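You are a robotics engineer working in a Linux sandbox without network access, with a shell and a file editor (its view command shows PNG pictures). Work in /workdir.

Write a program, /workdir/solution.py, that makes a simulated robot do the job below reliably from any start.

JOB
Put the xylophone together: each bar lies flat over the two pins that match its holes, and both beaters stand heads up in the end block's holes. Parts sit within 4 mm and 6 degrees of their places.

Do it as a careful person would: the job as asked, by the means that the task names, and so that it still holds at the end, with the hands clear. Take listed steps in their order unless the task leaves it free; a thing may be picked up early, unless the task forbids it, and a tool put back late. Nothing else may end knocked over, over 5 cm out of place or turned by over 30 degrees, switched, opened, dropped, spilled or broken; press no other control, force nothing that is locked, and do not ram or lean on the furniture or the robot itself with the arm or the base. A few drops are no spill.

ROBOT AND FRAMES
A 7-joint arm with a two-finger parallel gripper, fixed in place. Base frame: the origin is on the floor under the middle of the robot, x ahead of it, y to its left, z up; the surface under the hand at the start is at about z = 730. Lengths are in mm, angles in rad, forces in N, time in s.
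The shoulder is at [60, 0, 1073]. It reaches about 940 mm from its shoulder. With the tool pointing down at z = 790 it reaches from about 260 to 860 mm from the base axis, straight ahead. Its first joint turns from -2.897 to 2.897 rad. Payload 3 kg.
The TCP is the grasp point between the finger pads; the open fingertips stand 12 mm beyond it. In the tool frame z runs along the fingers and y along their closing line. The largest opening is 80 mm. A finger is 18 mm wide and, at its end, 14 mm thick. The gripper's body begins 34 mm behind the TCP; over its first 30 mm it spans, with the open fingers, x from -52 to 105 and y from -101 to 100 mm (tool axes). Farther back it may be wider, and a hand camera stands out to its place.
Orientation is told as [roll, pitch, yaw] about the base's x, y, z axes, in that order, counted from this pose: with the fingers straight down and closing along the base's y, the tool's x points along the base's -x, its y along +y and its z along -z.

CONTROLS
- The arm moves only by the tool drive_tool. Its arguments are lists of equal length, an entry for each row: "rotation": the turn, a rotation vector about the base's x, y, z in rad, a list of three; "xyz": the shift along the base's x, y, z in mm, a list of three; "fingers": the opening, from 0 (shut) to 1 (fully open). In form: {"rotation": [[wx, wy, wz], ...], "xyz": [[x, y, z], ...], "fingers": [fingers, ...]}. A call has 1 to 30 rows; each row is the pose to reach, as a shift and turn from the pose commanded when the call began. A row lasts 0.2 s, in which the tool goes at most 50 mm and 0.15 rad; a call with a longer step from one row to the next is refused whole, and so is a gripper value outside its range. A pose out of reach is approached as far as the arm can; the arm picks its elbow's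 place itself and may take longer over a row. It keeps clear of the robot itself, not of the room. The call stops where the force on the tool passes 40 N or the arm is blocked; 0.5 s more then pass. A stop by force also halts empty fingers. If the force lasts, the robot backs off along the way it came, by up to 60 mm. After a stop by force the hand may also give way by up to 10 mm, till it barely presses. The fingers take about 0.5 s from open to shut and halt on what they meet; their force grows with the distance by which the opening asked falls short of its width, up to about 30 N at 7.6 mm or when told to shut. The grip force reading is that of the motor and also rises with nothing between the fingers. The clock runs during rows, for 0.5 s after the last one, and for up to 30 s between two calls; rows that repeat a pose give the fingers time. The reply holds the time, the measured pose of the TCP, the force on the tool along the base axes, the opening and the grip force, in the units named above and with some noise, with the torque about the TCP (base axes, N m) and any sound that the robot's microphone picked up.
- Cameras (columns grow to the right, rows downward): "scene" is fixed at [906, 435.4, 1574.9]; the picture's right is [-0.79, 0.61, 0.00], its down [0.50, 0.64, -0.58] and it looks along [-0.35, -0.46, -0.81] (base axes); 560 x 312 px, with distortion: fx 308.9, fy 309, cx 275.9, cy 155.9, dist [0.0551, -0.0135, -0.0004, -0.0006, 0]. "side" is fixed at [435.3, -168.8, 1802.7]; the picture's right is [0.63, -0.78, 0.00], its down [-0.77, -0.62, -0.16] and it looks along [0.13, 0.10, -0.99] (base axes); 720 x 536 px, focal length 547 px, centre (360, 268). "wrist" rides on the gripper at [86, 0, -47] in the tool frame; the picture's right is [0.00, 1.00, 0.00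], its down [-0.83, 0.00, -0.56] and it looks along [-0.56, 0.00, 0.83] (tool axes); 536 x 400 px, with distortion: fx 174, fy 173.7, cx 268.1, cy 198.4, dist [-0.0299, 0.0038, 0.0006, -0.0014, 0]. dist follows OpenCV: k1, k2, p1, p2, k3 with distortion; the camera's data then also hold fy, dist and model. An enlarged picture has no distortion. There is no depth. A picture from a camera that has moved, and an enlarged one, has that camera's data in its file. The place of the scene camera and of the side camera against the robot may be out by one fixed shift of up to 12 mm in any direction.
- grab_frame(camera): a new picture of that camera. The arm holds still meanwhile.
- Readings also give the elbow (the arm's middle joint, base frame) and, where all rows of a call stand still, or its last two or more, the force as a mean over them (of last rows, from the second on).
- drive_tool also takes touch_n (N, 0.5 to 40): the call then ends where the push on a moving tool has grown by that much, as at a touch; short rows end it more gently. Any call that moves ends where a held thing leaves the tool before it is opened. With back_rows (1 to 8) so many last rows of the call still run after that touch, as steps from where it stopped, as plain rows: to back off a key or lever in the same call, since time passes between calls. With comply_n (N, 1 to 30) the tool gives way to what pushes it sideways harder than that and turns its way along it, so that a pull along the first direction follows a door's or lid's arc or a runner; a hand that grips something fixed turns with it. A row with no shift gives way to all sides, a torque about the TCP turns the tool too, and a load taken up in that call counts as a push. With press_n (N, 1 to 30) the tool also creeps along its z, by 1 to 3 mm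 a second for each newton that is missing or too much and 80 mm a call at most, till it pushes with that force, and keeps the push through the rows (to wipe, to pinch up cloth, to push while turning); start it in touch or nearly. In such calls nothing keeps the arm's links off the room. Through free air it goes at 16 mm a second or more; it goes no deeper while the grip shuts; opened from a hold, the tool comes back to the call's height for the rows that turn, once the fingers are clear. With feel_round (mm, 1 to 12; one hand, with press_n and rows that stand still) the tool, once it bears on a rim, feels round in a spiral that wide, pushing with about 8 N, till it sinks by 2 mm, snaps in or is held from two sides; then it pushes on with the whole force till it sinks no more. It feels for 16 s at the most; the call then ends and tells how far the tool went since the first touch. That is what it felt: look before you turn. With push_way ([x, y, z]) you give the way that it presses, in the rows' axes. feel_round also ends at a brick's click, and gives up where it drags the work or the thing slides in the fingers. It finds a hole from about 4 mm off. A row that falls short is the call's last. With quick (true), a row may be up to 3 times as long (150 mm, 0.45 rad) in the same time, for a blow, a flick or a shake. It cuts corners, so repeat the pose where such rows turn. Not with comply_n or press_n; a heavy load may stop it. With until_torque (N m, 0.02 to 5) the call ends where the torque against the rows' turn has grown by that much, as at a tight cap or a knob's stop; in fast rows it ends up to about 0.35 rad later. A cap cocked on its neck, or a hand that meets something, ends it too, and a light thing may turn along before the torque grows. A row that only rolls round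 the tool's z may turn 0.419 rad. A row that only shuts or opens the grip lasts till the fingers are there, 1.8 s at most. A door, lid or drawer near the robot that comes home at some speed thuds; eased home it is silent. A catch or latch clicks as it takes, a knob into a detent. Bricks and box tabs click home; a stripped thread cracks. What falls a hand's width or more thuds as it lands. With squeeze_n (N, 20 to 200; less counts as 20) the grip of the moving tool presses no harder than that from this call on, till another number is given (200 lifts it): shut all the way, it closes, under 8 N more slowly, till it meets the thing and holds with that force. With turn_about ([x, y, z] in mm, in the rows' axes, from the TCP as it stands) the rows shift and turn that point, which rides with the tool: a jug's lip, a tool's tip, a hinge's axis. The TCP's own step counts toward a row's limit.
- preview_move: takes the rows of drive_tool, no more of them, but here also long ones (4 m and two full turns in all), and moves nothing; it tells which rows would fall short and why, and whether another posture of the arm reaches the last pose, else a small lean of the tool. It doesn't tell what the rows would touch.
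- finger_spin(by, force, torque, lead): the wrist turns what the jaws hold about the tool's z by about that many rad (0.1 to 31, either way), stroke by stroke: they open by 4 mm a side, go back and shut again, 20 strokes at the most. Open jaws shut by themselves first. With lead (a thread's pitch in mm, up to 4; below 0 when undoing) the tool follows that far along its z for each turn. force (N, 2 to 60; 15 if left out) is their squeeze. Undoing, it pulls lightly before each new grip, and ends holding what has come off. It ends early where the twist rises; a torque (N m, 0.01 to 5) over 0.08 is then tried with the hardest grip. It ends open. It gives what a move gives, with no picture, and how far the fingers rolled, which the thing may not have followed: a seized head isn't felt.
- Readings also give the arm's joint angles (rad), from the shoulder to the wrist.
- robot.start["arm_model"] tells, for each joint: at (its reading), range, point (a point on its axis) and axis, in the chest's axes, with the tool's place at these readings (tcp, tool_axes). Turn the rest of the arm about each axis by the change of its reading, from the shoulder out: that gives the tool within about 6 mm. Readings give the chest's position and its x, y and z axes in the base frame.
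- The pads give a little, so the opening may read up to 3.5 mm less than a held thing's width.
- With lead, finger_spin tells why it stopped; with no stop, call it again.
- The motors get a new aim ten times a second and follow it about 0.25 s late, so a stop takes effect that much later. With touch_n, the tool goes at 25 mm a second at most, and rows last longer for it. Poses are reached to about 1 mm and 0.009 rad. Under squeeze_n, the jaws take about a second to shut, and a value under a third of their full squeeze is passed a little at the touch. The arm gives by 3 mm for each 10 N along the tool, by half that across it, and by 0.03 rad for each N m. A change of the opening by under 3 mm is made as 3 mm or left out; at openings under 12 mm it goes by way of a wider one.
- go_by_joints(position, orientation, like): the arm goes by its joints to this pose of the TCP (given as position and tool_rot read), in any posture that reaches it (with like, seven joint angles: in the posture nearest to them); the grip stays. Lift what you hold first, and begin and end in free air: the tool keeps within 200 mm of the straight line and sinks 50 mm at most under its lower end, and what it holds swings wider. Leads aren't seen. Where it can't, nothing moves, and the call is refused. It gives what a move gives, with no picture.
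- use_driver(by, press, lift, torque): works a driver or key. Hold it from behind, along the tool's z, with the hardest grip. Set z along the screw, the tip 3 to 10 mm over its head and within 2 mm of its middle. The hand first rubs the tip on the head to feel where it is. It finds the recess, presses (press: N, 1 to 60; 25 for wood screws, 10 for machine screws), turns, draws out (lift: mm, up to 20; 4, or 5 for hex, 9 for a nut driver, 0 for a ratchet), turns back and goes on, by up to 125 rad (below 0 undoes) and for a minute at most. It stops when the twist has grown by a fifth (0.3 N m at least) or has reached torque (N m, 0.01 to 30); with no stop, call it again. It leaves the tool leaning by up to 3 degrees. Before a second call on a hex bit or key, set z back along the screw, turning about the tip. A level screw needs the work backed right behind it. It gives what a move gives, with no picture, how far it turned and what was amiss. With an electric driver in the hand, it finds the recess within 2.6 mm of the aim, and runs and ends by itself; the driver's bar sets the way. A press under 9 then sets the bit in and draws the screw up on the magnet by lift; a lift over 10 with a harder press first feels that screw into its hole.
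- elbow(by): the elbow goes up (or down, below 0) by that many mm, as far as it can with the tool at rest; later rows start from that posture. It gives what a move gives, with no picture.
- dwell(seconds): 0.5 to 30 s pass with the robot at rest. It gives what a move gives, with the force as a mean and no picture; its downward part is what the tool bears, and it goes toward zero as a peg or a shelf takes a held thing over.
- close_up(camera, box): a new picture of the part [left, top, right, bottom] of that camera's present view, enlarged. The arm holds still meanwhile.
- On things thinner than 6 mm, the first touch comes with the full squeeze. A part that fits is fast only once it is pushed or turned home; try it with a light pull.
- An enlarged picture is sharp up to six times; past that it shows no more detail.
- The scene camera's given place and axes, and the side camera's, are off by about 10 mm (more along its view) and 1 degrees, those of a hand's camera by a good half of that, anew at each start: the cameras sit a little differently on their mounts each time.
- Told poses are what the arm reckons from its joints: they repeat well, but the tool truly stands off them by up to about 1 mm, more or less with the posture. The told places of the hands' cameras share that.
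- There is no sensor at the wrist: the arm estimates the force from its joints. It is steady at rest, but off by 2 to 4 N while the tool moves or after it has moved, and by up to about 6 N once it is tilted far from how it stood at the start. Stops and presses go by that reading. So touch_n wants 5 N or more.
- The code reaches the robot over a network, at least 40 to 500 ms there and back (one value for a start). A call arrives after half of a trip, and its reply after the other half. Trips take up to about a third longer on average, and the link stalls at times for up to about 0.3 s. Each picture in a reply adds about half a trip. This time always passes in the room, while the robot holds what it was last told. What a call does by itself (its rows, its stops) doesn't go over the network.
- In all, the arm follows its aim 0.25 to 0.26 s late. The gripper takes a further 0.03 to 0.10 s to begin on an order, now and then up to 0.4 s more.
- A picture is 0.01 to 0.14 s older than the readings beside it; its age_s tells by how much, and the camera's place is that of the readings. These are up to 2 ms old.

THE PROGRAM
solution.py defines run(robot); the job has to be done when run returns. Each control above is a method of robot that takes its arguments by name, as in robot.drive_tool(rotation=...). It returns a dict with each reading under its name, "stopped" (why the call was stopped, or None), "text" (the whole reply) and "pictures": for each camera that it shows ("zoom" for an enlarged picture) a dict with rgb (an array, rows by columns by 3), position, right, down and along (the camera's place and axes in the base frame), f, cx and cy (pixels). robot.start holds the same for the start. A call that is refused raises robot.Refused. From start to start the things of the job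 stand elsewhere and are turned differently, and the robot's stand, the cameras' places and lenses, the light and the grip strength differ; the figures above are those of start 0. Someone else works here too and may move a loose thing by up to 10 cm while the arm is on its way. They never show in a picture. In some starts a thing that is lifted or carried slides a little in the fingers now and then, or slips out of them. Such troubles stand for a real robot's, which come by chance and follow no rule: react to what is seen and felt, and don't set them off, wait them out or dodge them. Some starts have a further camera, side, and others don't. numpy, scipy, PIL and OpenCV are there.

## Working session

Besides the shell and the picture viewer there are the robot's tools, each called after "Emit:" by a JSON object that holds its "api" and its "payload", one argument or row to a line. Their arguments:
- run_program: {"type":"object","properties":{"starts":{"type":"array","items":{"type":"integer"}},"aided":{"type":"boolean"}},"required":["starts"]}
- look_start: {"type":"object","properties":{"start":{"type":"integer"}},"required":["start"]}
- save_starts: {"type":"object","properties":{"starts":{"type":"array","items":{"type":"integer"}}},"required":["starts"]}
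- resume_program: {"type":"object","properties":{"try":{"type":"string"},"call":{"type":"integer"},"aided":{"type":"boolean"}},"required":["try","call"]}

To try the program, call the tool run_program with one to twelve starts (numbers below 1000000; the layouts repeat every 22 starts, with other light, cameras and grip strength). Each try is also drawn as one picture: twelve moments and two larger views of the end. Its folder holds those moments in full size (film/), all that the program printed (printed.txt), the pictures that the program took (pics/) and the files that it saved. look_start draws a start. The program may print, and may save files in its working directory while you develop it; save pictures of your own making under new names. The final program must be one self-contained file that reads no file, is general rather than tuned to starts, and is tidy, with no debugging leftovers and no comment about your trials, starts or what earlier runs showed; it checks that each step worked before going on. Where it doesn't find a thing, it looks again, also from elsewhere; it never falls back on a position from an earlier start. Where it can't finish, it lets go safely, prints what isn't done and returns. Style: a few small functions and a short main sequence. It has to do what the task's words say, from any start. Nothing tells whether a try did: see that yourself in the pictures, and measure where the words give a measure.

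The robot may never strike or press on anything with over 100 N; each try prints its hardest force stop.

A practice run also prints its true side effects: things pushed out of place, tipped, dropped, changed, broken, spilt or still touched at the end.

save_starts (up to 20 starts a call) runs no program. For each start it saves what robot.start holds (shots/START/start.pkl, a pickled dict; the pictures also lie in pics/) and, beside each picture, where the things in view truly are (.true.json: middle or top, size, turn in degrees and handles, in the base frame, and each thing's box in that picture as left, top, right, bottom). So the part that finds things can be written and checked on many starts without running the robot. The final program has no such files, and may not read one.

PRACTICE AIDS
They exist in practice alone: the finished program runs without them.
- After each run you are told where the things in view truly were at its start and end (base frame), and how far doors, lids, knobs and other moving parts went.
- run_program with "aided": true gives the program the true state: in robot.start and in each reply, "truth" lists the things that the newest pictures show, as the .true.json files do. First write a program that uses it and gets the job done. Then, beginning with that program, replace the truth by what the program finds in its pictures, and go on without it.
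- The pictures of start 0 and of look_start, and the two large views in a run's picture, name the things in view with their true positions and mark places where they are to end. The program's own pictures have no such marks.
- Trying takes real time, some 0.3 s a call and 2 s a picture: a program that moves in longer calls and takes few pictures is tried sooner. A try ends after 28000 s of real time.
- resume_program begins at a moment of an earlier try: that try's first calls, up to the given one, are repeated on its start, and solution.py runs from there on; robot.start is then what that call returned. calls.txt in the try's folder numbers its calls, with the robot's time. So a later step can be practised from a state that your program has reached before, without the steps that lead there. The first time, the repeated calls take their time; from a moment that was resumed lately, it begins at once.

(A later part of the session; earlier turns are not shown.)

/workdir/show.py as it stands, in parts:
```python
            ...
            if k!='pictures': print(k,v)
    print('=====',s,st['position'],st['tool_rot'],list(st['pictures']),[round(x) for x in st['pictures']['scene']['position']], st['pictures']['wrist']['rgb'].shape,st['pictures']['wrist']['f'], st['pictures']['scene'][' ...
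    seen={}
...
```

Emit:
{"api": "run_program", "payload": {
  "starts": [0],
  "aided": true
}}

```text
start 0: the program ran to its end; ended at 49 s after 46 calls; force stops 0; side effects: none; picture: runs/005_start0/film.png
truly, at the start (base frame, mm): red xylophone bar middle [597.0, 215.0, 755.0], turned -90.0 degrees; orange xylophone bar middle [662.0, -375.0, 755.0], turned -90.0 degrees; yellow xylophone bar middle [727.0, 215.0, 755.0], turned -90.0 degrees; green xylophone bar middle [532.0, -375.0, 755.0], turned -90.0 degrees; teal xylophone bar middle [727.0, -375.0, 755.0], turned -90.0 degrees; blue xylophone bar middle [532.0, 215.0, 755.0], turned -90.0 degrees; purple xylophone bar middle [597.0, -375.0, 755.0], turned -90.0 degrees; pink xylophone bar middle [662.0, 215.0, 755.0], turned -90.0 degrees; xylophone beater middle [793.0, 205.0, 762.0], turned 0.0 degrees; xylophone beater middle [793.0, -365.0, 762.0], turned 180.0 degrees; xylophone frame middle [677.0, -80.0, 774.0], turned -90.0 degrees; plywood board middle [657.0, -80.0, 746.0], turned -90.0 degrees
truly, at the end (base frame, mm): red xylophone bar middle [597.0, 215.0, 755.0], turned -90.0 degrees; orange xylophone bar middle [662.0, -375.0, 755.0], turned -90.0 degrees; yellow xylophone bar middle [727.0, 215.0, 755.0], turned -90.0 degrees; green xylophone bar middle [532.0, -375.0, 755.0], turned -90.0 degrees; teal xylophone bar middle [727.0, -375.0, 755.0], turned -90.0 degrees; blue xylophone bar middle [532.0, 215.0, 755.0], turned -90.0 degrees; purple xylophone bar middle [597.0, -375.0, 755.0], turned -90.0 degrees; pink xylophone bar middle [662.0, 215.0, 755.0], turned -90.0 degrees; xylophone beater middle [793.0, 205.0, 762.0], turned 0.0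 degrees; xylophone beater middle [793.0, -365.0, 762.0], turned 180.0 degrees; xylophone frame middle [677.0, -80.0, 774.0], turned -90.0 degrees; plywood board middle [657.0, -80.0, 746.0], turned -90.0 degrees
truly, parts that move: top right linen drawer slides from 0 (shut) to 304 (open) mm: 0 at the start, 0 to 0 on the way, 0 at the end
dict_keys(['stopped', 'text', '2.76 times; it has an f, cx and cy of its own', 'truth', 'pictures'])
```

```bash
cd /workdir; python3 - <<'E'
import pickle,numpy as np,cv2
L=pickle.load(open('runs/005_start0/log.pkl','rb'))
for name,sub in (('m.png',L[:12]),('m2.png',L[12:])):
    M=np.zeros((400*((len(sub)+3)//4),536*4,3),np.uint8)
    for i,l in enumerate(sub):
        im=l['pic']['rgb'].copy(); cv2.putText(im,l['tag'],(5,20),0,.7,(255,255,0),2)
        M[i//4*400:i//4*400+im.shape[0],i%4*536:i%4*536+im.shape[1]]=im
    cv2.imwrite(name,M[...,::-1])
for l in L[:6]: print(l['tag'],l['pic']['rgb'].shape,l['pic']['f'],l['pic']['cx'],l['pic']['cy'],l['pic']['along'],l['state']['position'],l['state']['tool_rot'])
E
```

```text
a0 (396, 536, 3) 479.6 273.1 259.9 [ 0.5627 -0.0015 -0.8266] [699.6, -199.7, 869.9] [0.0, 0.0, 0.0]
a1 (396, 536, 3) 390.0 -60.6 249.7 [ 0.5628 -0.0016 -0.8266] [699.6, -199.7, 869.9] [0.0, 0.0, 0.0]
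b0 (396, 536, 3) 641.2 475.0 16.6 [ 0.0014  0.5613 -0.8276] [620.5, -260.2, 870.5] [-0.002, 0.0, 1.571]
b1 (396, 536, 3) 718.3 441.5 -226.5 [ 0.0015  0.5613 -0.8276] [620.5, -260.2, 870.5] [-0.002, 0.0, 1.571]
c0 (396, 536, 3) 535.4 174.3 227.8 [-0.3411 -0.4487 -0.826 ] [651.5, -188.2, 877.9] [0.005, 0.0, -2.231]
c1 (396, 536, 3) 297.0 394.3 359.3 [-0.3411 -0.4487 -0.826 ] [651.5, -188.2, 877.9] [0.005, 0.0, -2.231]
```

View /workdir/m.png

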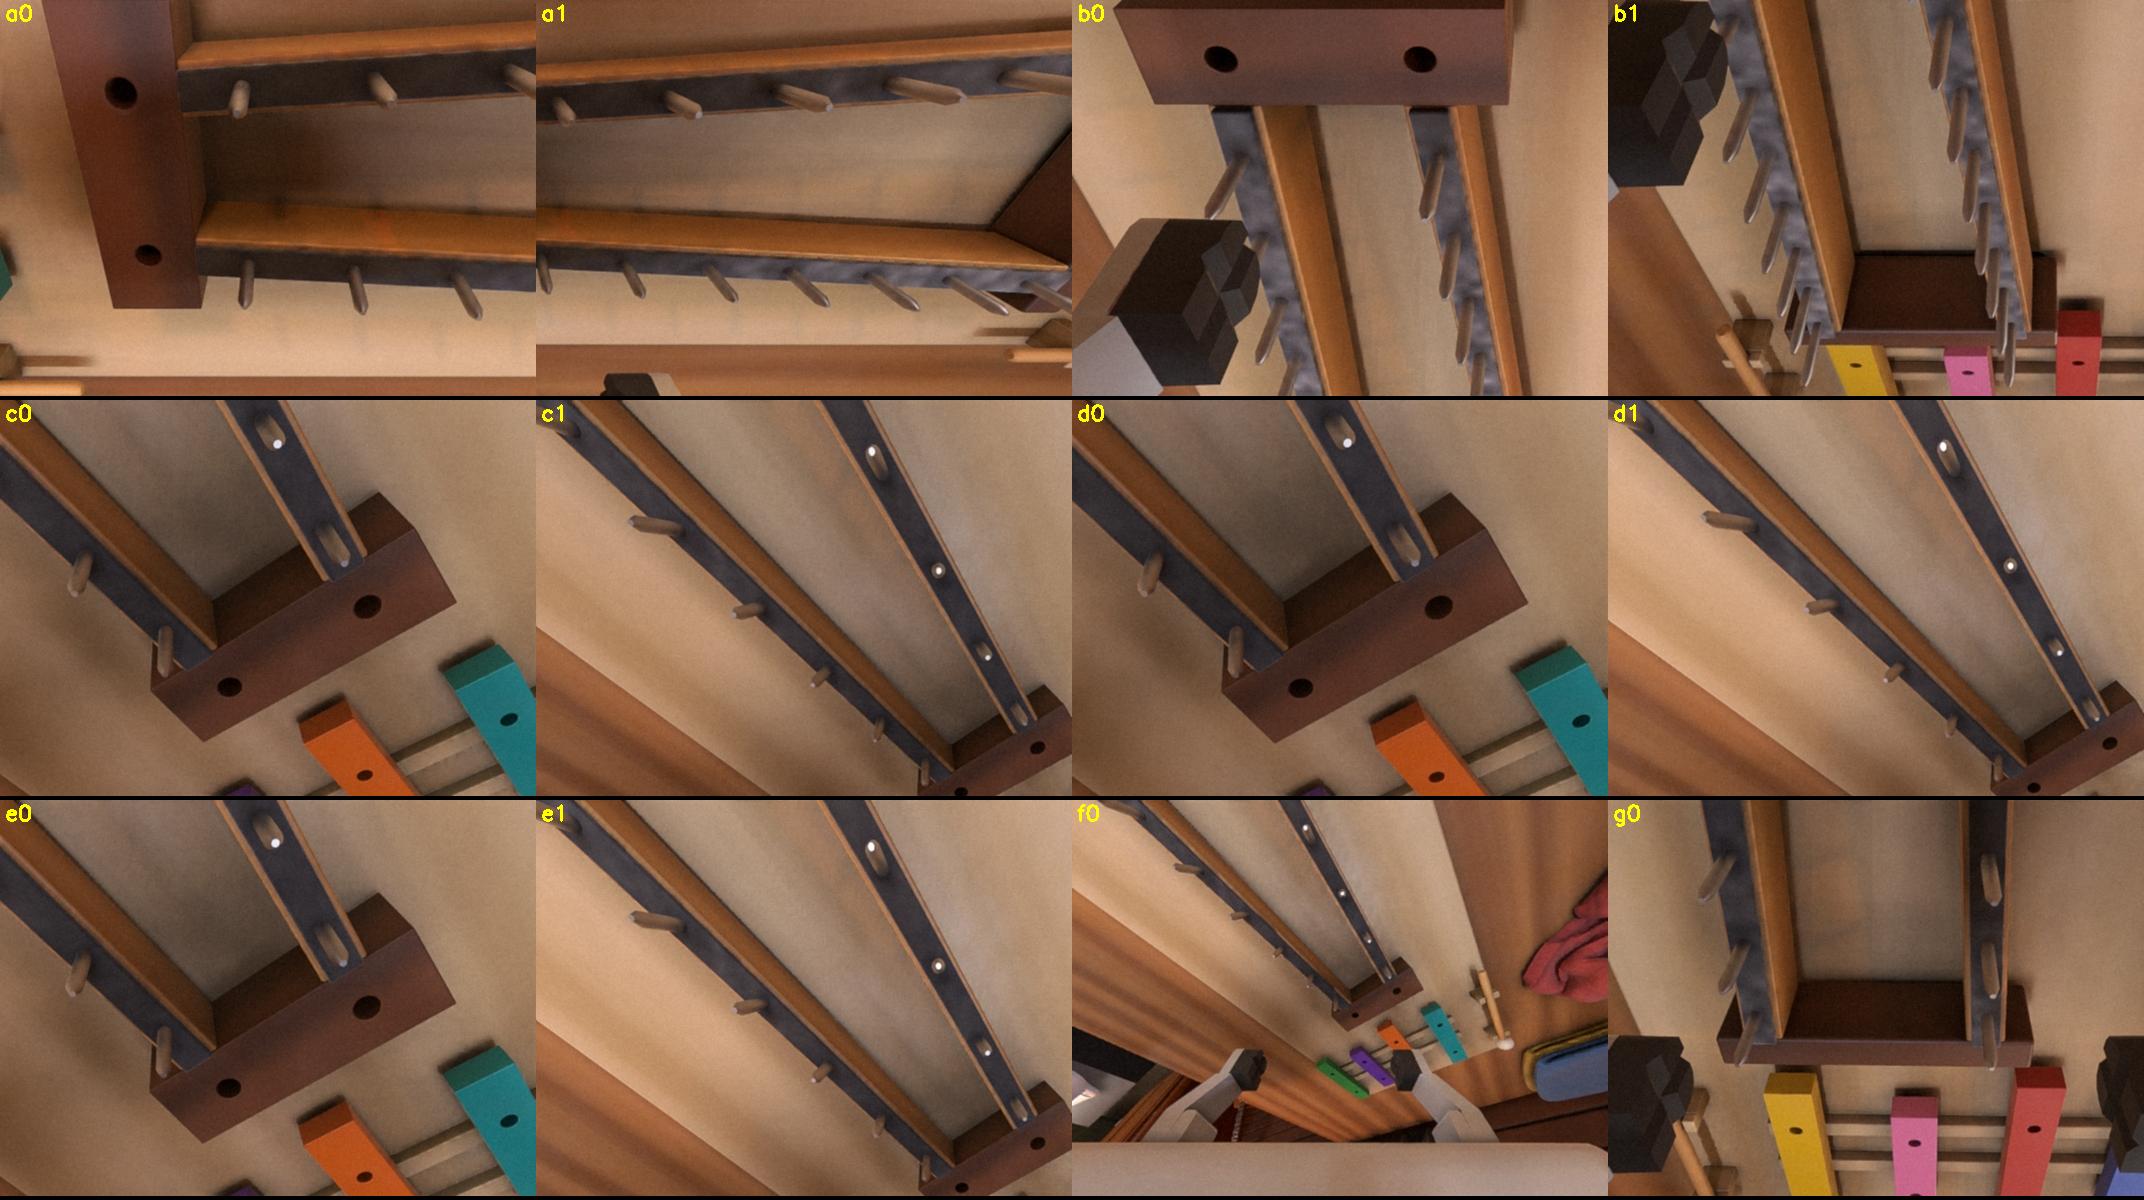

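View /workdir/m2.png

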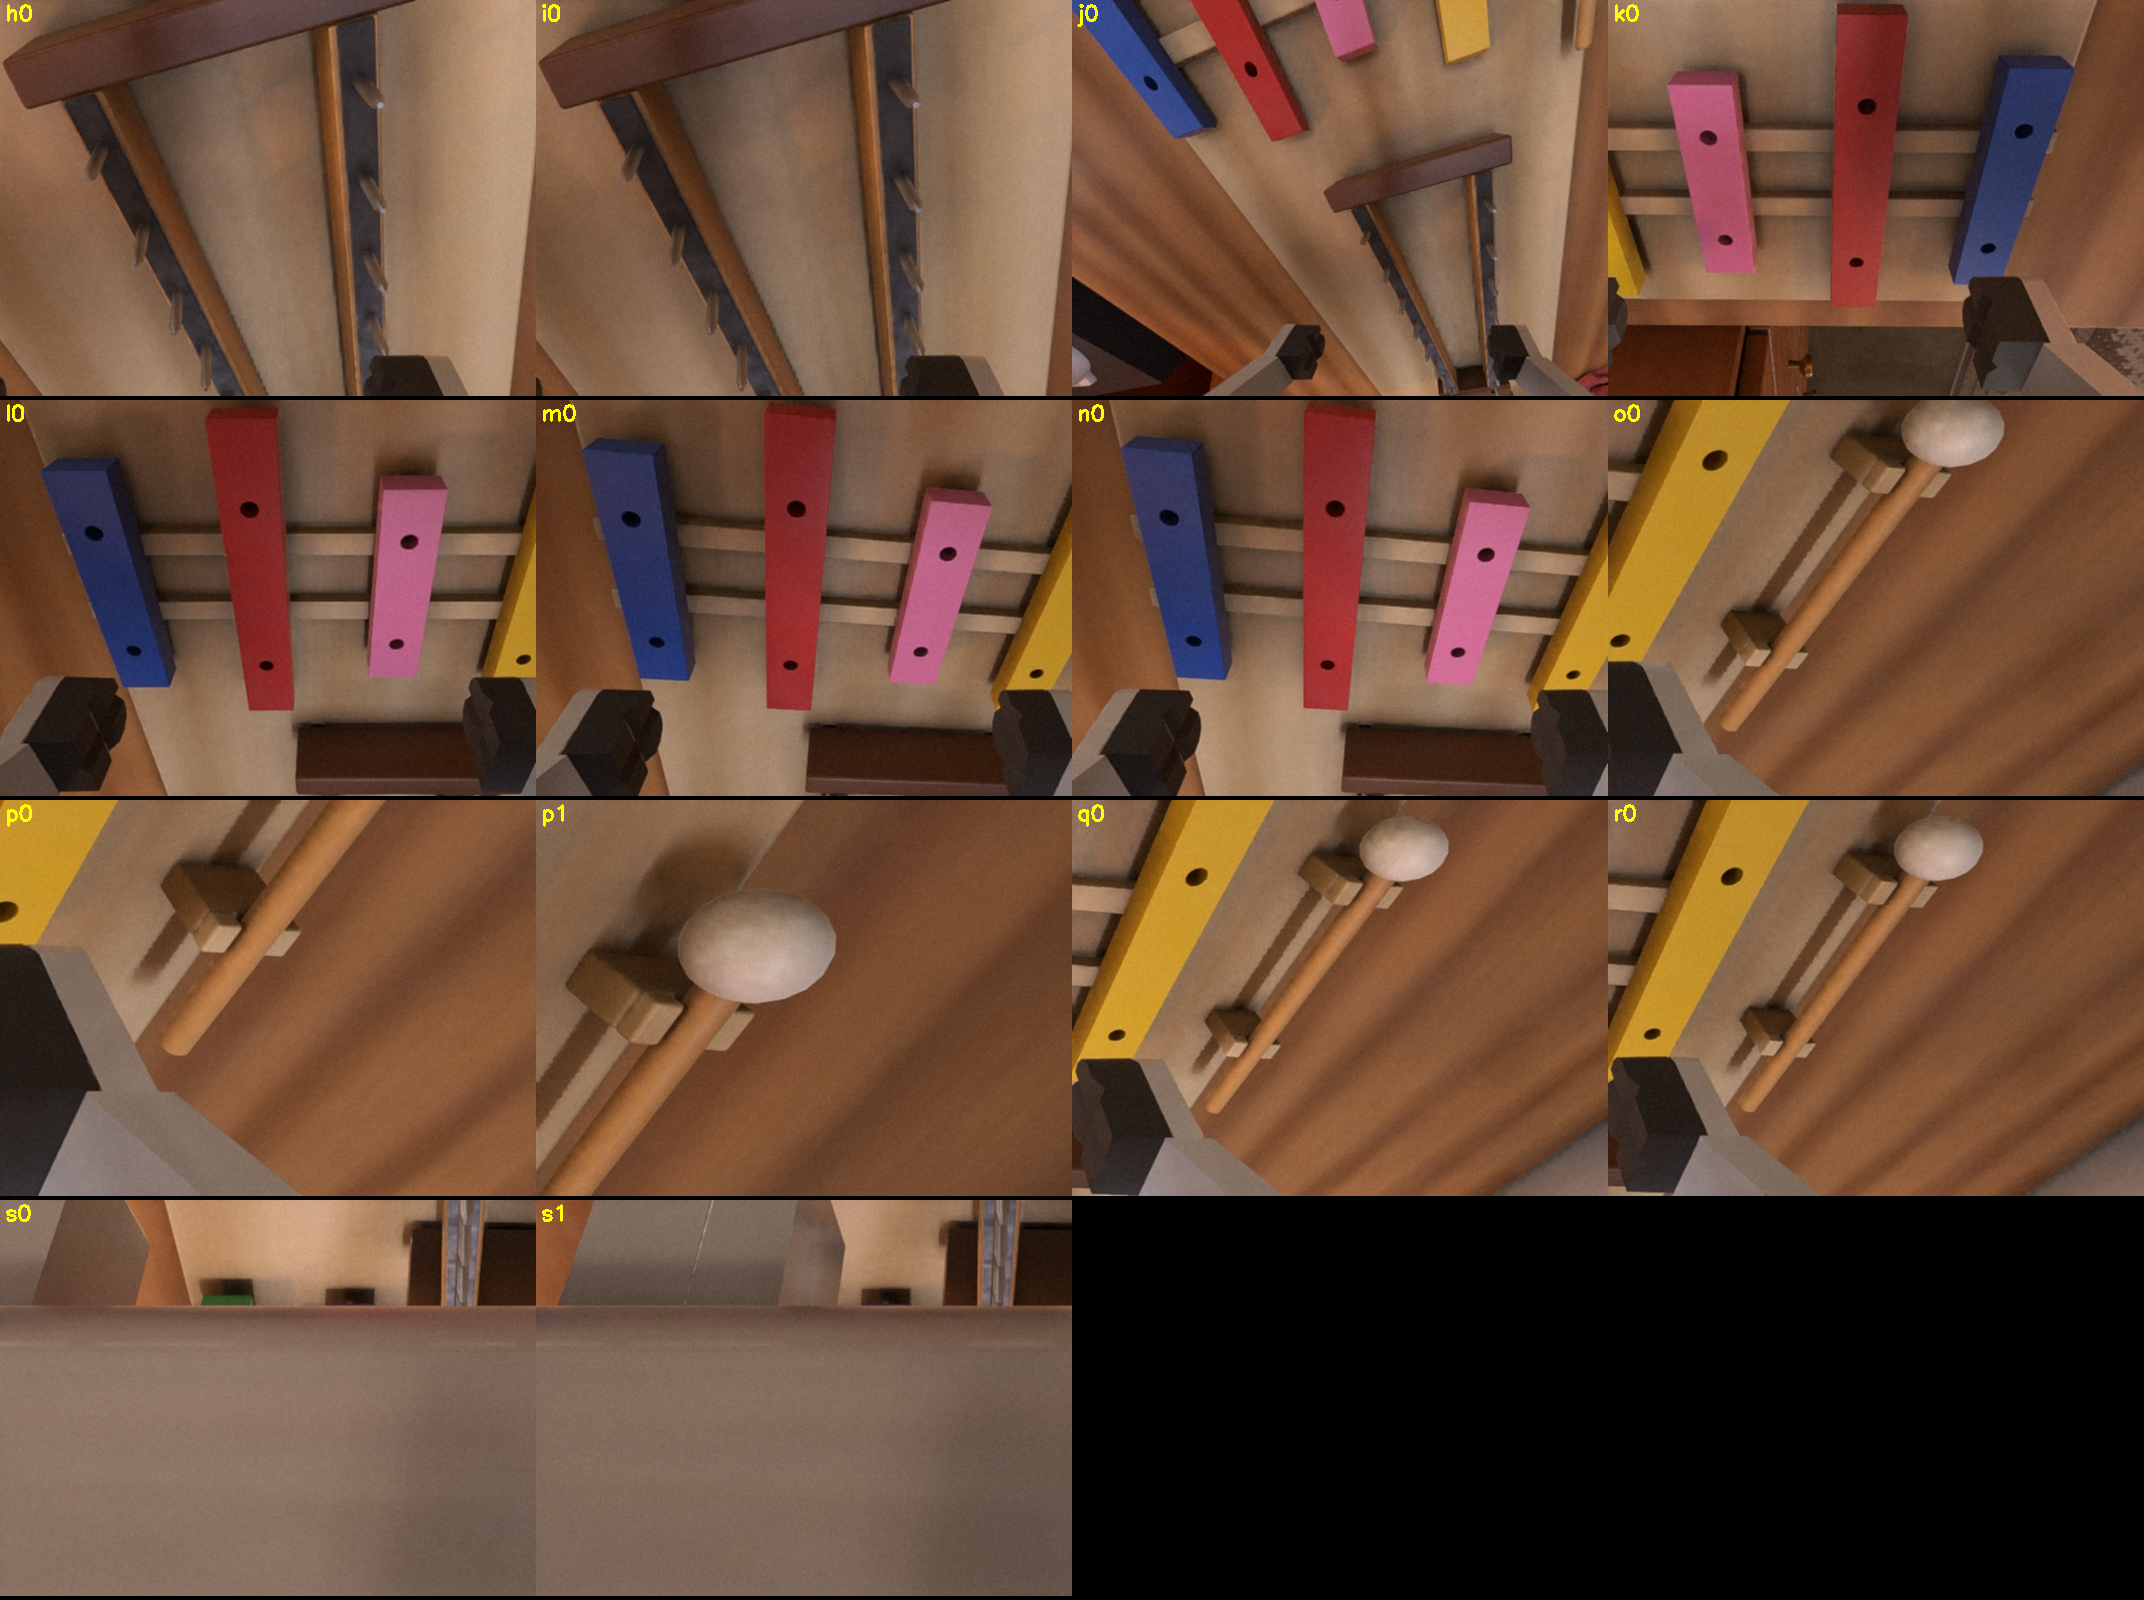

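```bash
cd /workdir; python3 - <<'E'
import pickle,numpy as np,cv2
L=pickle.load(open('runs/005_start0/log.pkl','rb'))
for l in L:
    if l['tag'][1]=='0': print(l['tag'],l['state']['position'],l['state']['tool_rot'],l['state']['joint angles'],l['state']['stopped'],l['state']['joints allow a turn about the tool\'s z of'])
print(L[4]['state']['text']); print(list(L[4]['state']))
print(L[6]['state']['text'])
E
```

```text
a0 [699.6, -199.7, 869.9] [0.0, 0.0, 0.0] [-0.026, 0.637, -0.312, 1.724, 0.251, 0.82, -0.454] None [2.793, -3.84]
b0 [620.5, -260.2, 870.5] [-0.002, 0.0, 1.571] [-0.396, 0.475, -0.04, 1.962, 0.031, 0.703, -2.025] None [4.712, -2.269]
c0 [651.5, -188.2, 877.9] [0.005, 0.0, -2.231] [-1.433, 1.566, 1.592, 1.845, -1.564, 1.588, -3.639] None [5.585, 0.0]
d0 [651.3, -189.6, 877.8] [0.005, 0.0, -2.231] [-1.433, 1.566, 1.592, 1.843, -1.564, 1.588, -3.643] None [5.585, 0.0]
e0 [651.3, -189.6, 877.8] [0.005, 0.0, -2.231] [-1.433, 1.566, 1.592, 1.843, -1.564, 1.588, -3.643] None [5.585, 0.0]
f0 [651.3, -189.6, 877.8] [0.005, 0.0, -2.231] [-1.433, 1.566, 1.592, 1.843, -1.564, 1.588, -3.643] None [5.585, 0.0]
g0 [660.3, -20.1, 869.9] [-0.007, -0.002, 1.574] [-1.203, 1.36, 1.461, 1.929, -1.414, 1.389, -0.873] None [2.967, -2.618]
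h0 [659.7, 35.5, 879.4] [0.005, 0.003, -1.841] [-1.119, 1.484, 1.55, 1.925, -1.499, 1.515, -3.639] None [5.76, 0.0]
i0 [659.7, 35.5, 879.4] [0.005, 0.003, -1.841] [-1.119, 1.482, 1.55, 1.925, -1.499, 1.513, -3.637] None [5.76, 0.0]
j0 [659.7, 35.5, 879.4] [0.005, 0.003, -1.841] [-1.119, 1.482, 1.55, 1.925, -1.499, 1.513, -3.637] None [5.76, 0.0]
k0 [620.6, 169.7, 860.0] [0.0, 0.0, 1.576] [-0.899, 1.318, 1.424, 1.981, -1.393, 1.339, -0.532] None [2.618, -2.967]
l0 [619.5, 260.5, 859.9] [0.0, -0.002, -1.574] [-0.688, 1.429, 1.471, 1.857, -1.463, 1.438, -3.555] None [6.283, 0.0]
m0 [611.7, 256.8, 860.4] [0.022, -0.023, -1.461] [-0.716, 1.503, 1.522, 1.902, -1.553, 1.51, -3.637] None [5.76, 0.0]
n0 [611.8, 256.8, 860.5] [0.023, -0.023, -1.452] [-0.714, 1.501, 1.52, 1.901, -1.552, 1.51, -3.646] None [5.76, 0.0]
o0 [611.8, 256.8, 860.5] [0.023, -0.023, -1.454] [-0.714, 1.501, 1.52, 1.901, -1.552, 1.51, -3.644] None [5.76, 0.0]
p0 [611.8, 256.8, 860.5] [0.023, -0.023, -1.454] [-0.714, 1.501, 1.52, 1.901, -1.552, 1.51, -3.644] None [5.76, 0.0]
q0 [615.3, 254.6, 860.2] [0.022, -0.024, -1.463] [-0.714, 1.485, 1.511, 1.894, -1.539, 1.497, -3.644] None [5.76, 0.0]
r0 [615.0, 254.8, 860.2] [0.022, -0.022, -1.463] [-0.714, 1.487, 1.511, 1.894, -1.539, 1.497, -3.644] None [5.76, 0.0]
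s0 [614.4, 253.2, 860.7] [0.021, -0.021, -1.461] [-0.723, 1.583, 1.567, 1.899, -1.613, 1.58, -3.646] None [5.585, 0.0]
time: 12.0
position: [651.5, -188.2, 877.9]
tool_rot: [0.005, 0.0, -2.231]
contact_force: [-0.5, 0.0, 0.2]
moment: [-0.14, -0.22, 0.1]
gripper_width: 80.1
gripper_force: 0.1
joint angles: [-1.433, 1.566, 1.592, 1.845, -1.564, 1.588, -3.639]
elbow: [185.3, -302.0, 1076.1]
out of reach, approached as far as the arm can: row 19 (row 19: joint 7 at its end (1 is at the shoulder); short by 4.0 mm and 0.105 rad)
joints allow a turn about the tool's z of: [5.585, 0.0]
chest position: [-0.1, -0.1, 1073.1]
chest axes: [[1.0, 0.0, 0.0], [0.0, 1.0, 0.0], [0.0, 0.0, 1.0]]
['stopped', 'text', 'time', 'position', 'tool_rot', 'contact_force', 'moment', 'gripper_width', 'gripper_force', 'joint angles', 'elbow', 'out of reach, approached as far as the arm can', "joints allow a turn about the tool's z of", 'chest position', 'chest axes', 'truth']
time: 13.9
position: [651.3, -189.6, 877.8]
tool_rot: [0.005, 0.0, -2.231]
contact_force: [-0.2, -0.2, 0.8]
moment: [-0.11, -0.04, 0.15]
gripper_width: 80.1
gripper_force: 0.1
joint angles: [-1.433, 1.566, 1.592, 1.843, -1.564, 1.588, -3.643]
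elbow: [185.3, -302.0, 1076.1]
out of reach, approached as far as the arm can: row 1 (row 1: joint 7 at its end (1 is at the shoulder); short by 5.0 mm and 0.14 rad)
joints allow a turn about the tool's z of: [5.585, 0.0]
chest position: [-0.1, -0.1, 1073.1]
chest axes: [[1.0, 0.0, 0.0], [0.0, 1.0, 0.0], [0.0, 0.0, 1.0]]
```

```bash
cd /workdir; cat > geo.py <<'E'
import pickle,numpy as np,cv2
from scipy.spatial.transform import Rotation as Ro
from scipy.optimize import least_squares
np.set_printoptions(precision=2,suppress=True,linewidth=200)
L={l['tag']:l for l in pickle.load(open('runs/005_start0/log.pkl','rb'))}
def cam(tag,x):
    p=L[tag]['pic']; A=np.array([p['right'],p['down'],p['along']]).T
    U,_,V=np.linalg.svd(A); A=U@V
    return np.array(p['position'])+A@x[:3], A@Ro.from_rotvec(x[3:6]/100).as_matrix(), p['f']*(1+x[6]/100), np.array([p['cx'],p['cy']])
def proj(tag,x,P):
    C,A,f,c=cam(tag,x); q=(np.atleast_2d(P)-C)@A; return q[:,:2]/q[:,2:]*f+c
def hole(tag,u,v,R=24):
    g=L[tag]['pic']['rgb'].astype(np.float32); g=cv2.GaussianBlur(g.max(2),(0,0),.8)
    a=np.linspace(0,2*np.pi,48,endpoint=False); r=np.arange(2,R,.25)
    X=(u+np.outer(np.cos(a),r)).astype(np.float32); Y=(v+np.outer(np.sin(a),r)).astype(np.float32)
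    s=cv2.remap(g,X,Y,cv2.INTER_CUBIC); d=np.gradient(s,axis=1); k=d.argmax(1)
    pts=np.c_[X[np.arange(48),k],Y[np.arange(48),k]]
    e=cv2.fitEllipse(pts); return np.array(e[0]),pts
obs={'H1':{'a0':(121,93),'b0':(348,59),'c0':(229,287),'d0':(228,287),'e0':(228,287)},
'H2':{'a0':(148,254),'b0':(148,59),'c0':(367,206),'d0':(366,207),'e0':(366,207),'c1':(501,347)},
'r1':{'k0':(258,106),'l0':(266,265),'m0':(254,265),'g0':(425,329)},'r2':{'k0':(248,262),'l0':(249,109),'m0':(260,108)},
'p1':{'k0':(100,137),'l0':(396,244),'m0':(384,251),'g0':(306,343)},'p2':{'k0':(117,240),'l0':(409,142),'m0':(412,153)},
'b1':{'k0':(415,131),'l0':(133,250),'m0':(120,242),'j0':(78,83)},'b2':{'k0':(380,248),'l0':(94,133),'m0':(95,118)}}
init={'H1':[647,-240,795],'H2':[707,-240,795],'r1':[597,170,762],'r2':[597,260,762],'p1':[662,185,762],'p2':[662,245,762],'b1':[532,180,762],'b2':[532,250,762]}
rims={}
for k in obs:
    for t in obs[k]:
        c,pts=hole(t,*obs[k][t],R=24 if k[0]=='H' and t!='c1' else 15); rims[k,t]=pts; obs[k][t]=c
keys=list(obs)
def res(z):
    x=z[:7]; P=z[7:].reshape(-1,3); o=[x[:3]/20,x[3:6]/5,x[6:]*100]
    for k,p in zip(keys,P):
        for t,c in obs[k].items(): o.append(proj(t,x,p)[0]-c)
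    return np.concatenate(o)
s=least_squares(res,np.r_[np.zeros(7),np.ravel([init[k] for k in keys])],loss='soft_l1')
X=s.x[:7]
def back(tag,uv,z,x=X):
    C,A,f,c=cam(tag,x); uv=np.atleast_2d(uv); d=np.c_[(uv-c)/f,np.ones(len(uv))]@A.T; return C+d*((z-C[2])/d[:,2:])
def tri(o):
    r=least_squares(lambda P:np.concatenate([proj(t,X,P)[0]-c for t,c in o.items()]),[677,-80,780.]); return r.x,np.abs(r.fun).max()
if __name__=='__main__':
    print(X, np.std(s.fun[7:]))
    for k,p in zip(keys,s.x[7:].reshape(-1,3)):
        print(k,p,[round(np.median(np.linalg.norm(back(t,rims[k,t],p[2])-p,axis=1)),2) for t in obs[k]])
E
python3 geo.py
```

```text
[ 7.21  5.03 -9.77  1.48 -0.33  0.19 -0.  ] 0.5819995563135335
H1 [ 649.26 -237.14  782.95] [np.float64(4.61), np.float64(4.66), np.float64(4.51), np.float64(4.55), np.float64(4.54)]
H2 [ 705.37 -237.16  783.01] [np.float64(4.73), np.float64(4.69), np.float64(4.59), np.float64(4.61), np.float64(4.62), np.float64(4.48)]
r1 [596.73 167.97 765.3 ] [np.float64(3.66), np.float64(3.62), np.float64(3.67), np.float64(3.48)]
r2 [597.1  259.78 764.71] [np.float64(3.66), np.float64(3.65), np.float64(3.67)]
p1 [662.04 183.39 765.12] [np.float64(3.67), np.float64(3.62), np.float64(3.51), np.float64(3.35)]
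p2 [662.44 244.04 764.79] [np.float64(3.62), np.float64(3.72), np.float64(3.63)]
b1 [531.57 179.4  765.36] [np.float64(3.6), np.float64(3.57), np.float64(3.62), np.float64(3.74)]
b2 [531.63 248.82 764.81] [np.float64(3.54), np.float64(3.64), np.float64(3.67)]
```

```bash
cd /workdir; sed -i 's|o=\[x\[:3\]/20,x\[3:6\]/5,x\[6:\]\*100\]|o=[x[:3]/200,x[3:6]/5,x[6:]*100,[(P[2:,2].mean()-761.7)*10]]|' geo.py; python3 geo.py | cut -c1-40; python3 - <<'E'
from geo import *
def crop(tag,box,k):
    im=L[tag]['pic']['rgb'][box[1]:box[3],box[0]:box[2]]
    im=cv2.resize(im,None,fx=k,fy=k,interpolation=cv2.INTER_CUBIC)
    im=np.clip(255*(im/200.)**.75,0,255).astype(np.uint8)
    for u in range((box[0]//20+1)*20,box[2],20):
        x=int((u-box[0]+.5)*k); cv2.line(im,(x,0),(x,10),(255,255,0)); cv2.putText(im,str(u),(x-12,22),0,.4,(255,255,0))
    for v in range((box[1]//20+1)*20,box[3],20):
        y=int((v-box[1]+.5)*k); cv2.line(im,(0,y),(10,y),(255,255,0)); cv2.putText(im,str(v),(12,y+4),0,.4,(255,255,0))
    return im
a=np.hstack([crop(t,(0,0,536,396),2) for t in ('a0','b0')]); b=np.hstack([crop(t,(0,0,536,396),2) for t in ('c0','g0')])
cv2.imwrite('m.png',np.vstack([a,b])[...,::-1])
E
```

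```text
[ 7.22  3.12 -6.99  1.47 -0.34  0.18 -0.
H1 [ 649.26 -237.15  779.61] [np.float64
H2 [ 705.37 -237.16  779.67] [np.float64
r1 [596.76 167.95 761.98] [np.float64(3.
r2 [597.13 259.75 761.39] [np.float64(3.
p1 [662.06 183.38 761.8 ] [np.float64(3.
p2 [662.46 244.02 761.48] [np.float64(3.
b1 [531.62 179.37 762.05] [np.float64(3.
b2 [531.68 248.79 761.5 ] [np.float64(3.
```

View /workdir/m.png

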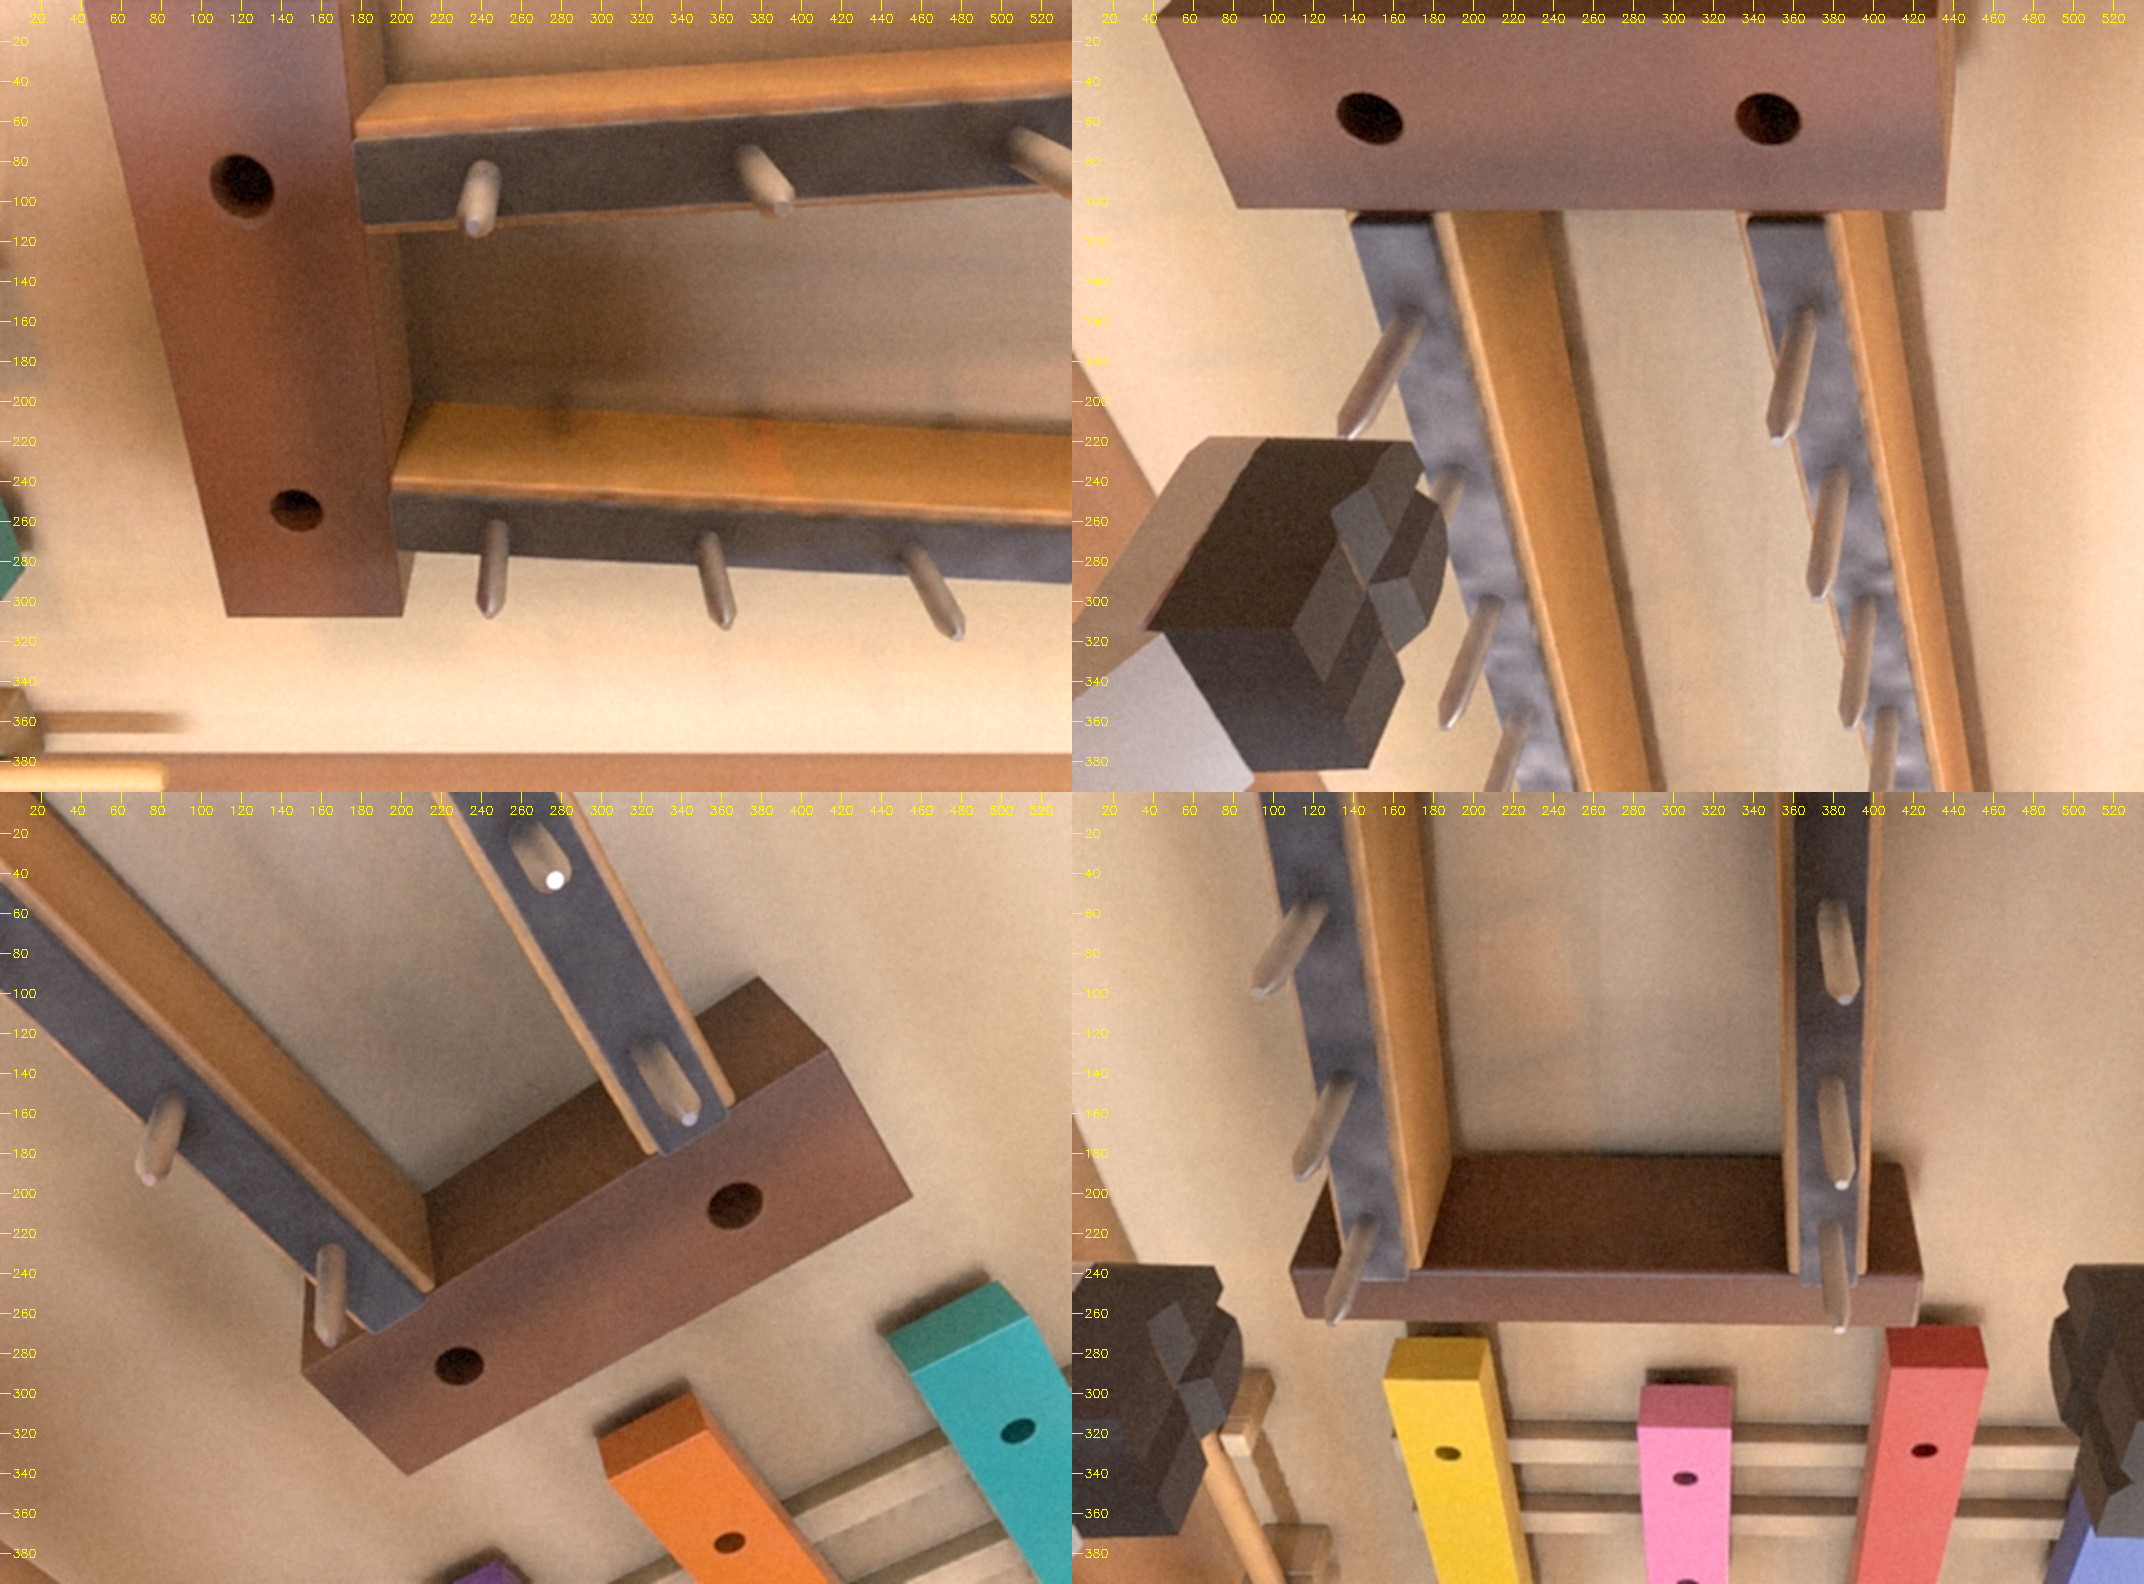

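```bash
cd /workdir; python3 - <<'E'
from geo import *
off={'a0':(0,0),'b0':(1072,0),'c0':(0,792),'g0':(1072,792)}
def T(name,**o):
    o={t:(np.array(v)-off[t])/2-.25 for t,v in o.items()}; p,e=tri(o); print(name,p,round(e,1)); return p
def B(name,t,v,z): print(name,back(t,(np.array(v)-off[t])/2-.25,z)[0])
T('pin7 near',a0=(474,228),b0=(1777,438),c0=(331,1342))
T('pin7 far',a0=(490,615),b0=(1346,436),c0=(689,1119))
T('pin6 near',a0=(783,208),b0=(1817,599),c0=(149,1180))
T('pin6 far',a0=(727,626),c0=(555,880))
T('pin5 far',a0=(959,637),b0=(1447,727))
T('blk far in',a0=(403,617),b0=(1238,208),c0=(832,1048))
T('blk far out',a0=(227,617),b0=(1157,28),c0=(913,1194))
T('blk near in',b0=(1946,210),c0=(302,1371))
T('felt near end a',a0=(356,143),b0=(1830,222),c0=(376,1334))
T('felt near end b',a0=(362,224),b0=(1747,223),c0=(427,1305))
T('felt far end a',a0=(393,492),b0=(1434,222),c0=(667,1156))
T('felt far end b',a0=(397,550),b0=(1351,222),c0=(729,1118))
B('blk near out','c0',(408,1475),779.7)
B('blk bottom','c0',(758,977),742)
for v in [(1258,993),(1301,1178),(1333,1323),(1845,1000),(1842,1185),(1840,1330)]: B('pin','g0',v,805)
for v in [(1290,1267),(1303,1318),(1922,1274),(1918,1326)]: B('end','g0',v,779.7)
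for v in [(1455,1155),(1898,1163)]: B('endb','g0',v,742)
for v in [(1343,1280),(1408,1281),(1800,1286),(1857,1286),(1268,850),(1347,850),(1794,850),(1868,850)]: B('felt','g0',v,782.5)
E
python3 - <<'E'
import sys; sys.path.insert(0,'/workdir')
from geo import *
def crop(tag,box,k):
    im=L[tag]['pic']['rgb'][box[1]:box[3],box[0]:box[2]]
    im=cv2.resize(im,None,fx=k,fy=k,interpolation=cv2.INTER_CUBIC)
    return np.clip(255*(im/200.)**.75,0,255).astype(np.uint8)
a=np.hstack([crop(t,(0,0,536,396),2) for t in ('p0','p1')])
cv2.imwrite('m.png',a[...,::-1])
E
```

```text
pin7 near [ 647.57 -201.38  806.42] 1.2
pin7 far [ 707.82 -201.54  806.52] 1.4
pin6 near [ 645.3  -164.08  806.74] 2.5
pin6 far [ 709.87 -164.2   807.63] 0.8
pin5 far [ 712.51 -126.56  806.61] 0.4
blk far in [ 730.05 -220.57  780.03] 0.9
blk far out [ 729.64 -253.35  780.65] 1.7
blk near in [ 624.95 -220.31  779.53] 1.5
felt near end a [ 642.44 -219.64  781.92] 2.6
felt near end b [ 653.95 -219.9   782.53] 1.4
felt far end a [ 700.73 -219.75  782.02] 1.8
felt far end b [ 712.29 -219.93  782.55] 1.3
blk near out [ 625.23 -254.14  779.7 ]
blk bottom [ 729.56 -223.17  742.  ]
pin [717.84 -17.72 805.  ]
pin [719.71  19.28 805.  ]
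pin [721.88  56.2  805.  ]
pin [635.  -17.2 805. ]
pin [632.93  19.9  805.  ]
pin [630.8   56.93 805.  ]
end [742.    72.51 779.7 ]
end [742.88  89.3  779.7 ]
end [610.46  73.04 779.7 ]
end [609.46  90.2  779.7 ]
endb [716.45  77.96 742.  ]
endb [609.75  79.49 742.  ]
felt [730.17  72.96 782.5 ]
felt [716.76  73.1  782.5 ]
felt [635.94  73.63 782.5 ]
felt [624.21  73.48 782.5 ]
felt [722.18 -28.23 782.5 ]
felt [710.01 -28.31 782.5 ]
felt [641.5  -28.78 782.5 ]
felt [630.21 -28.85 782.5 ]
```

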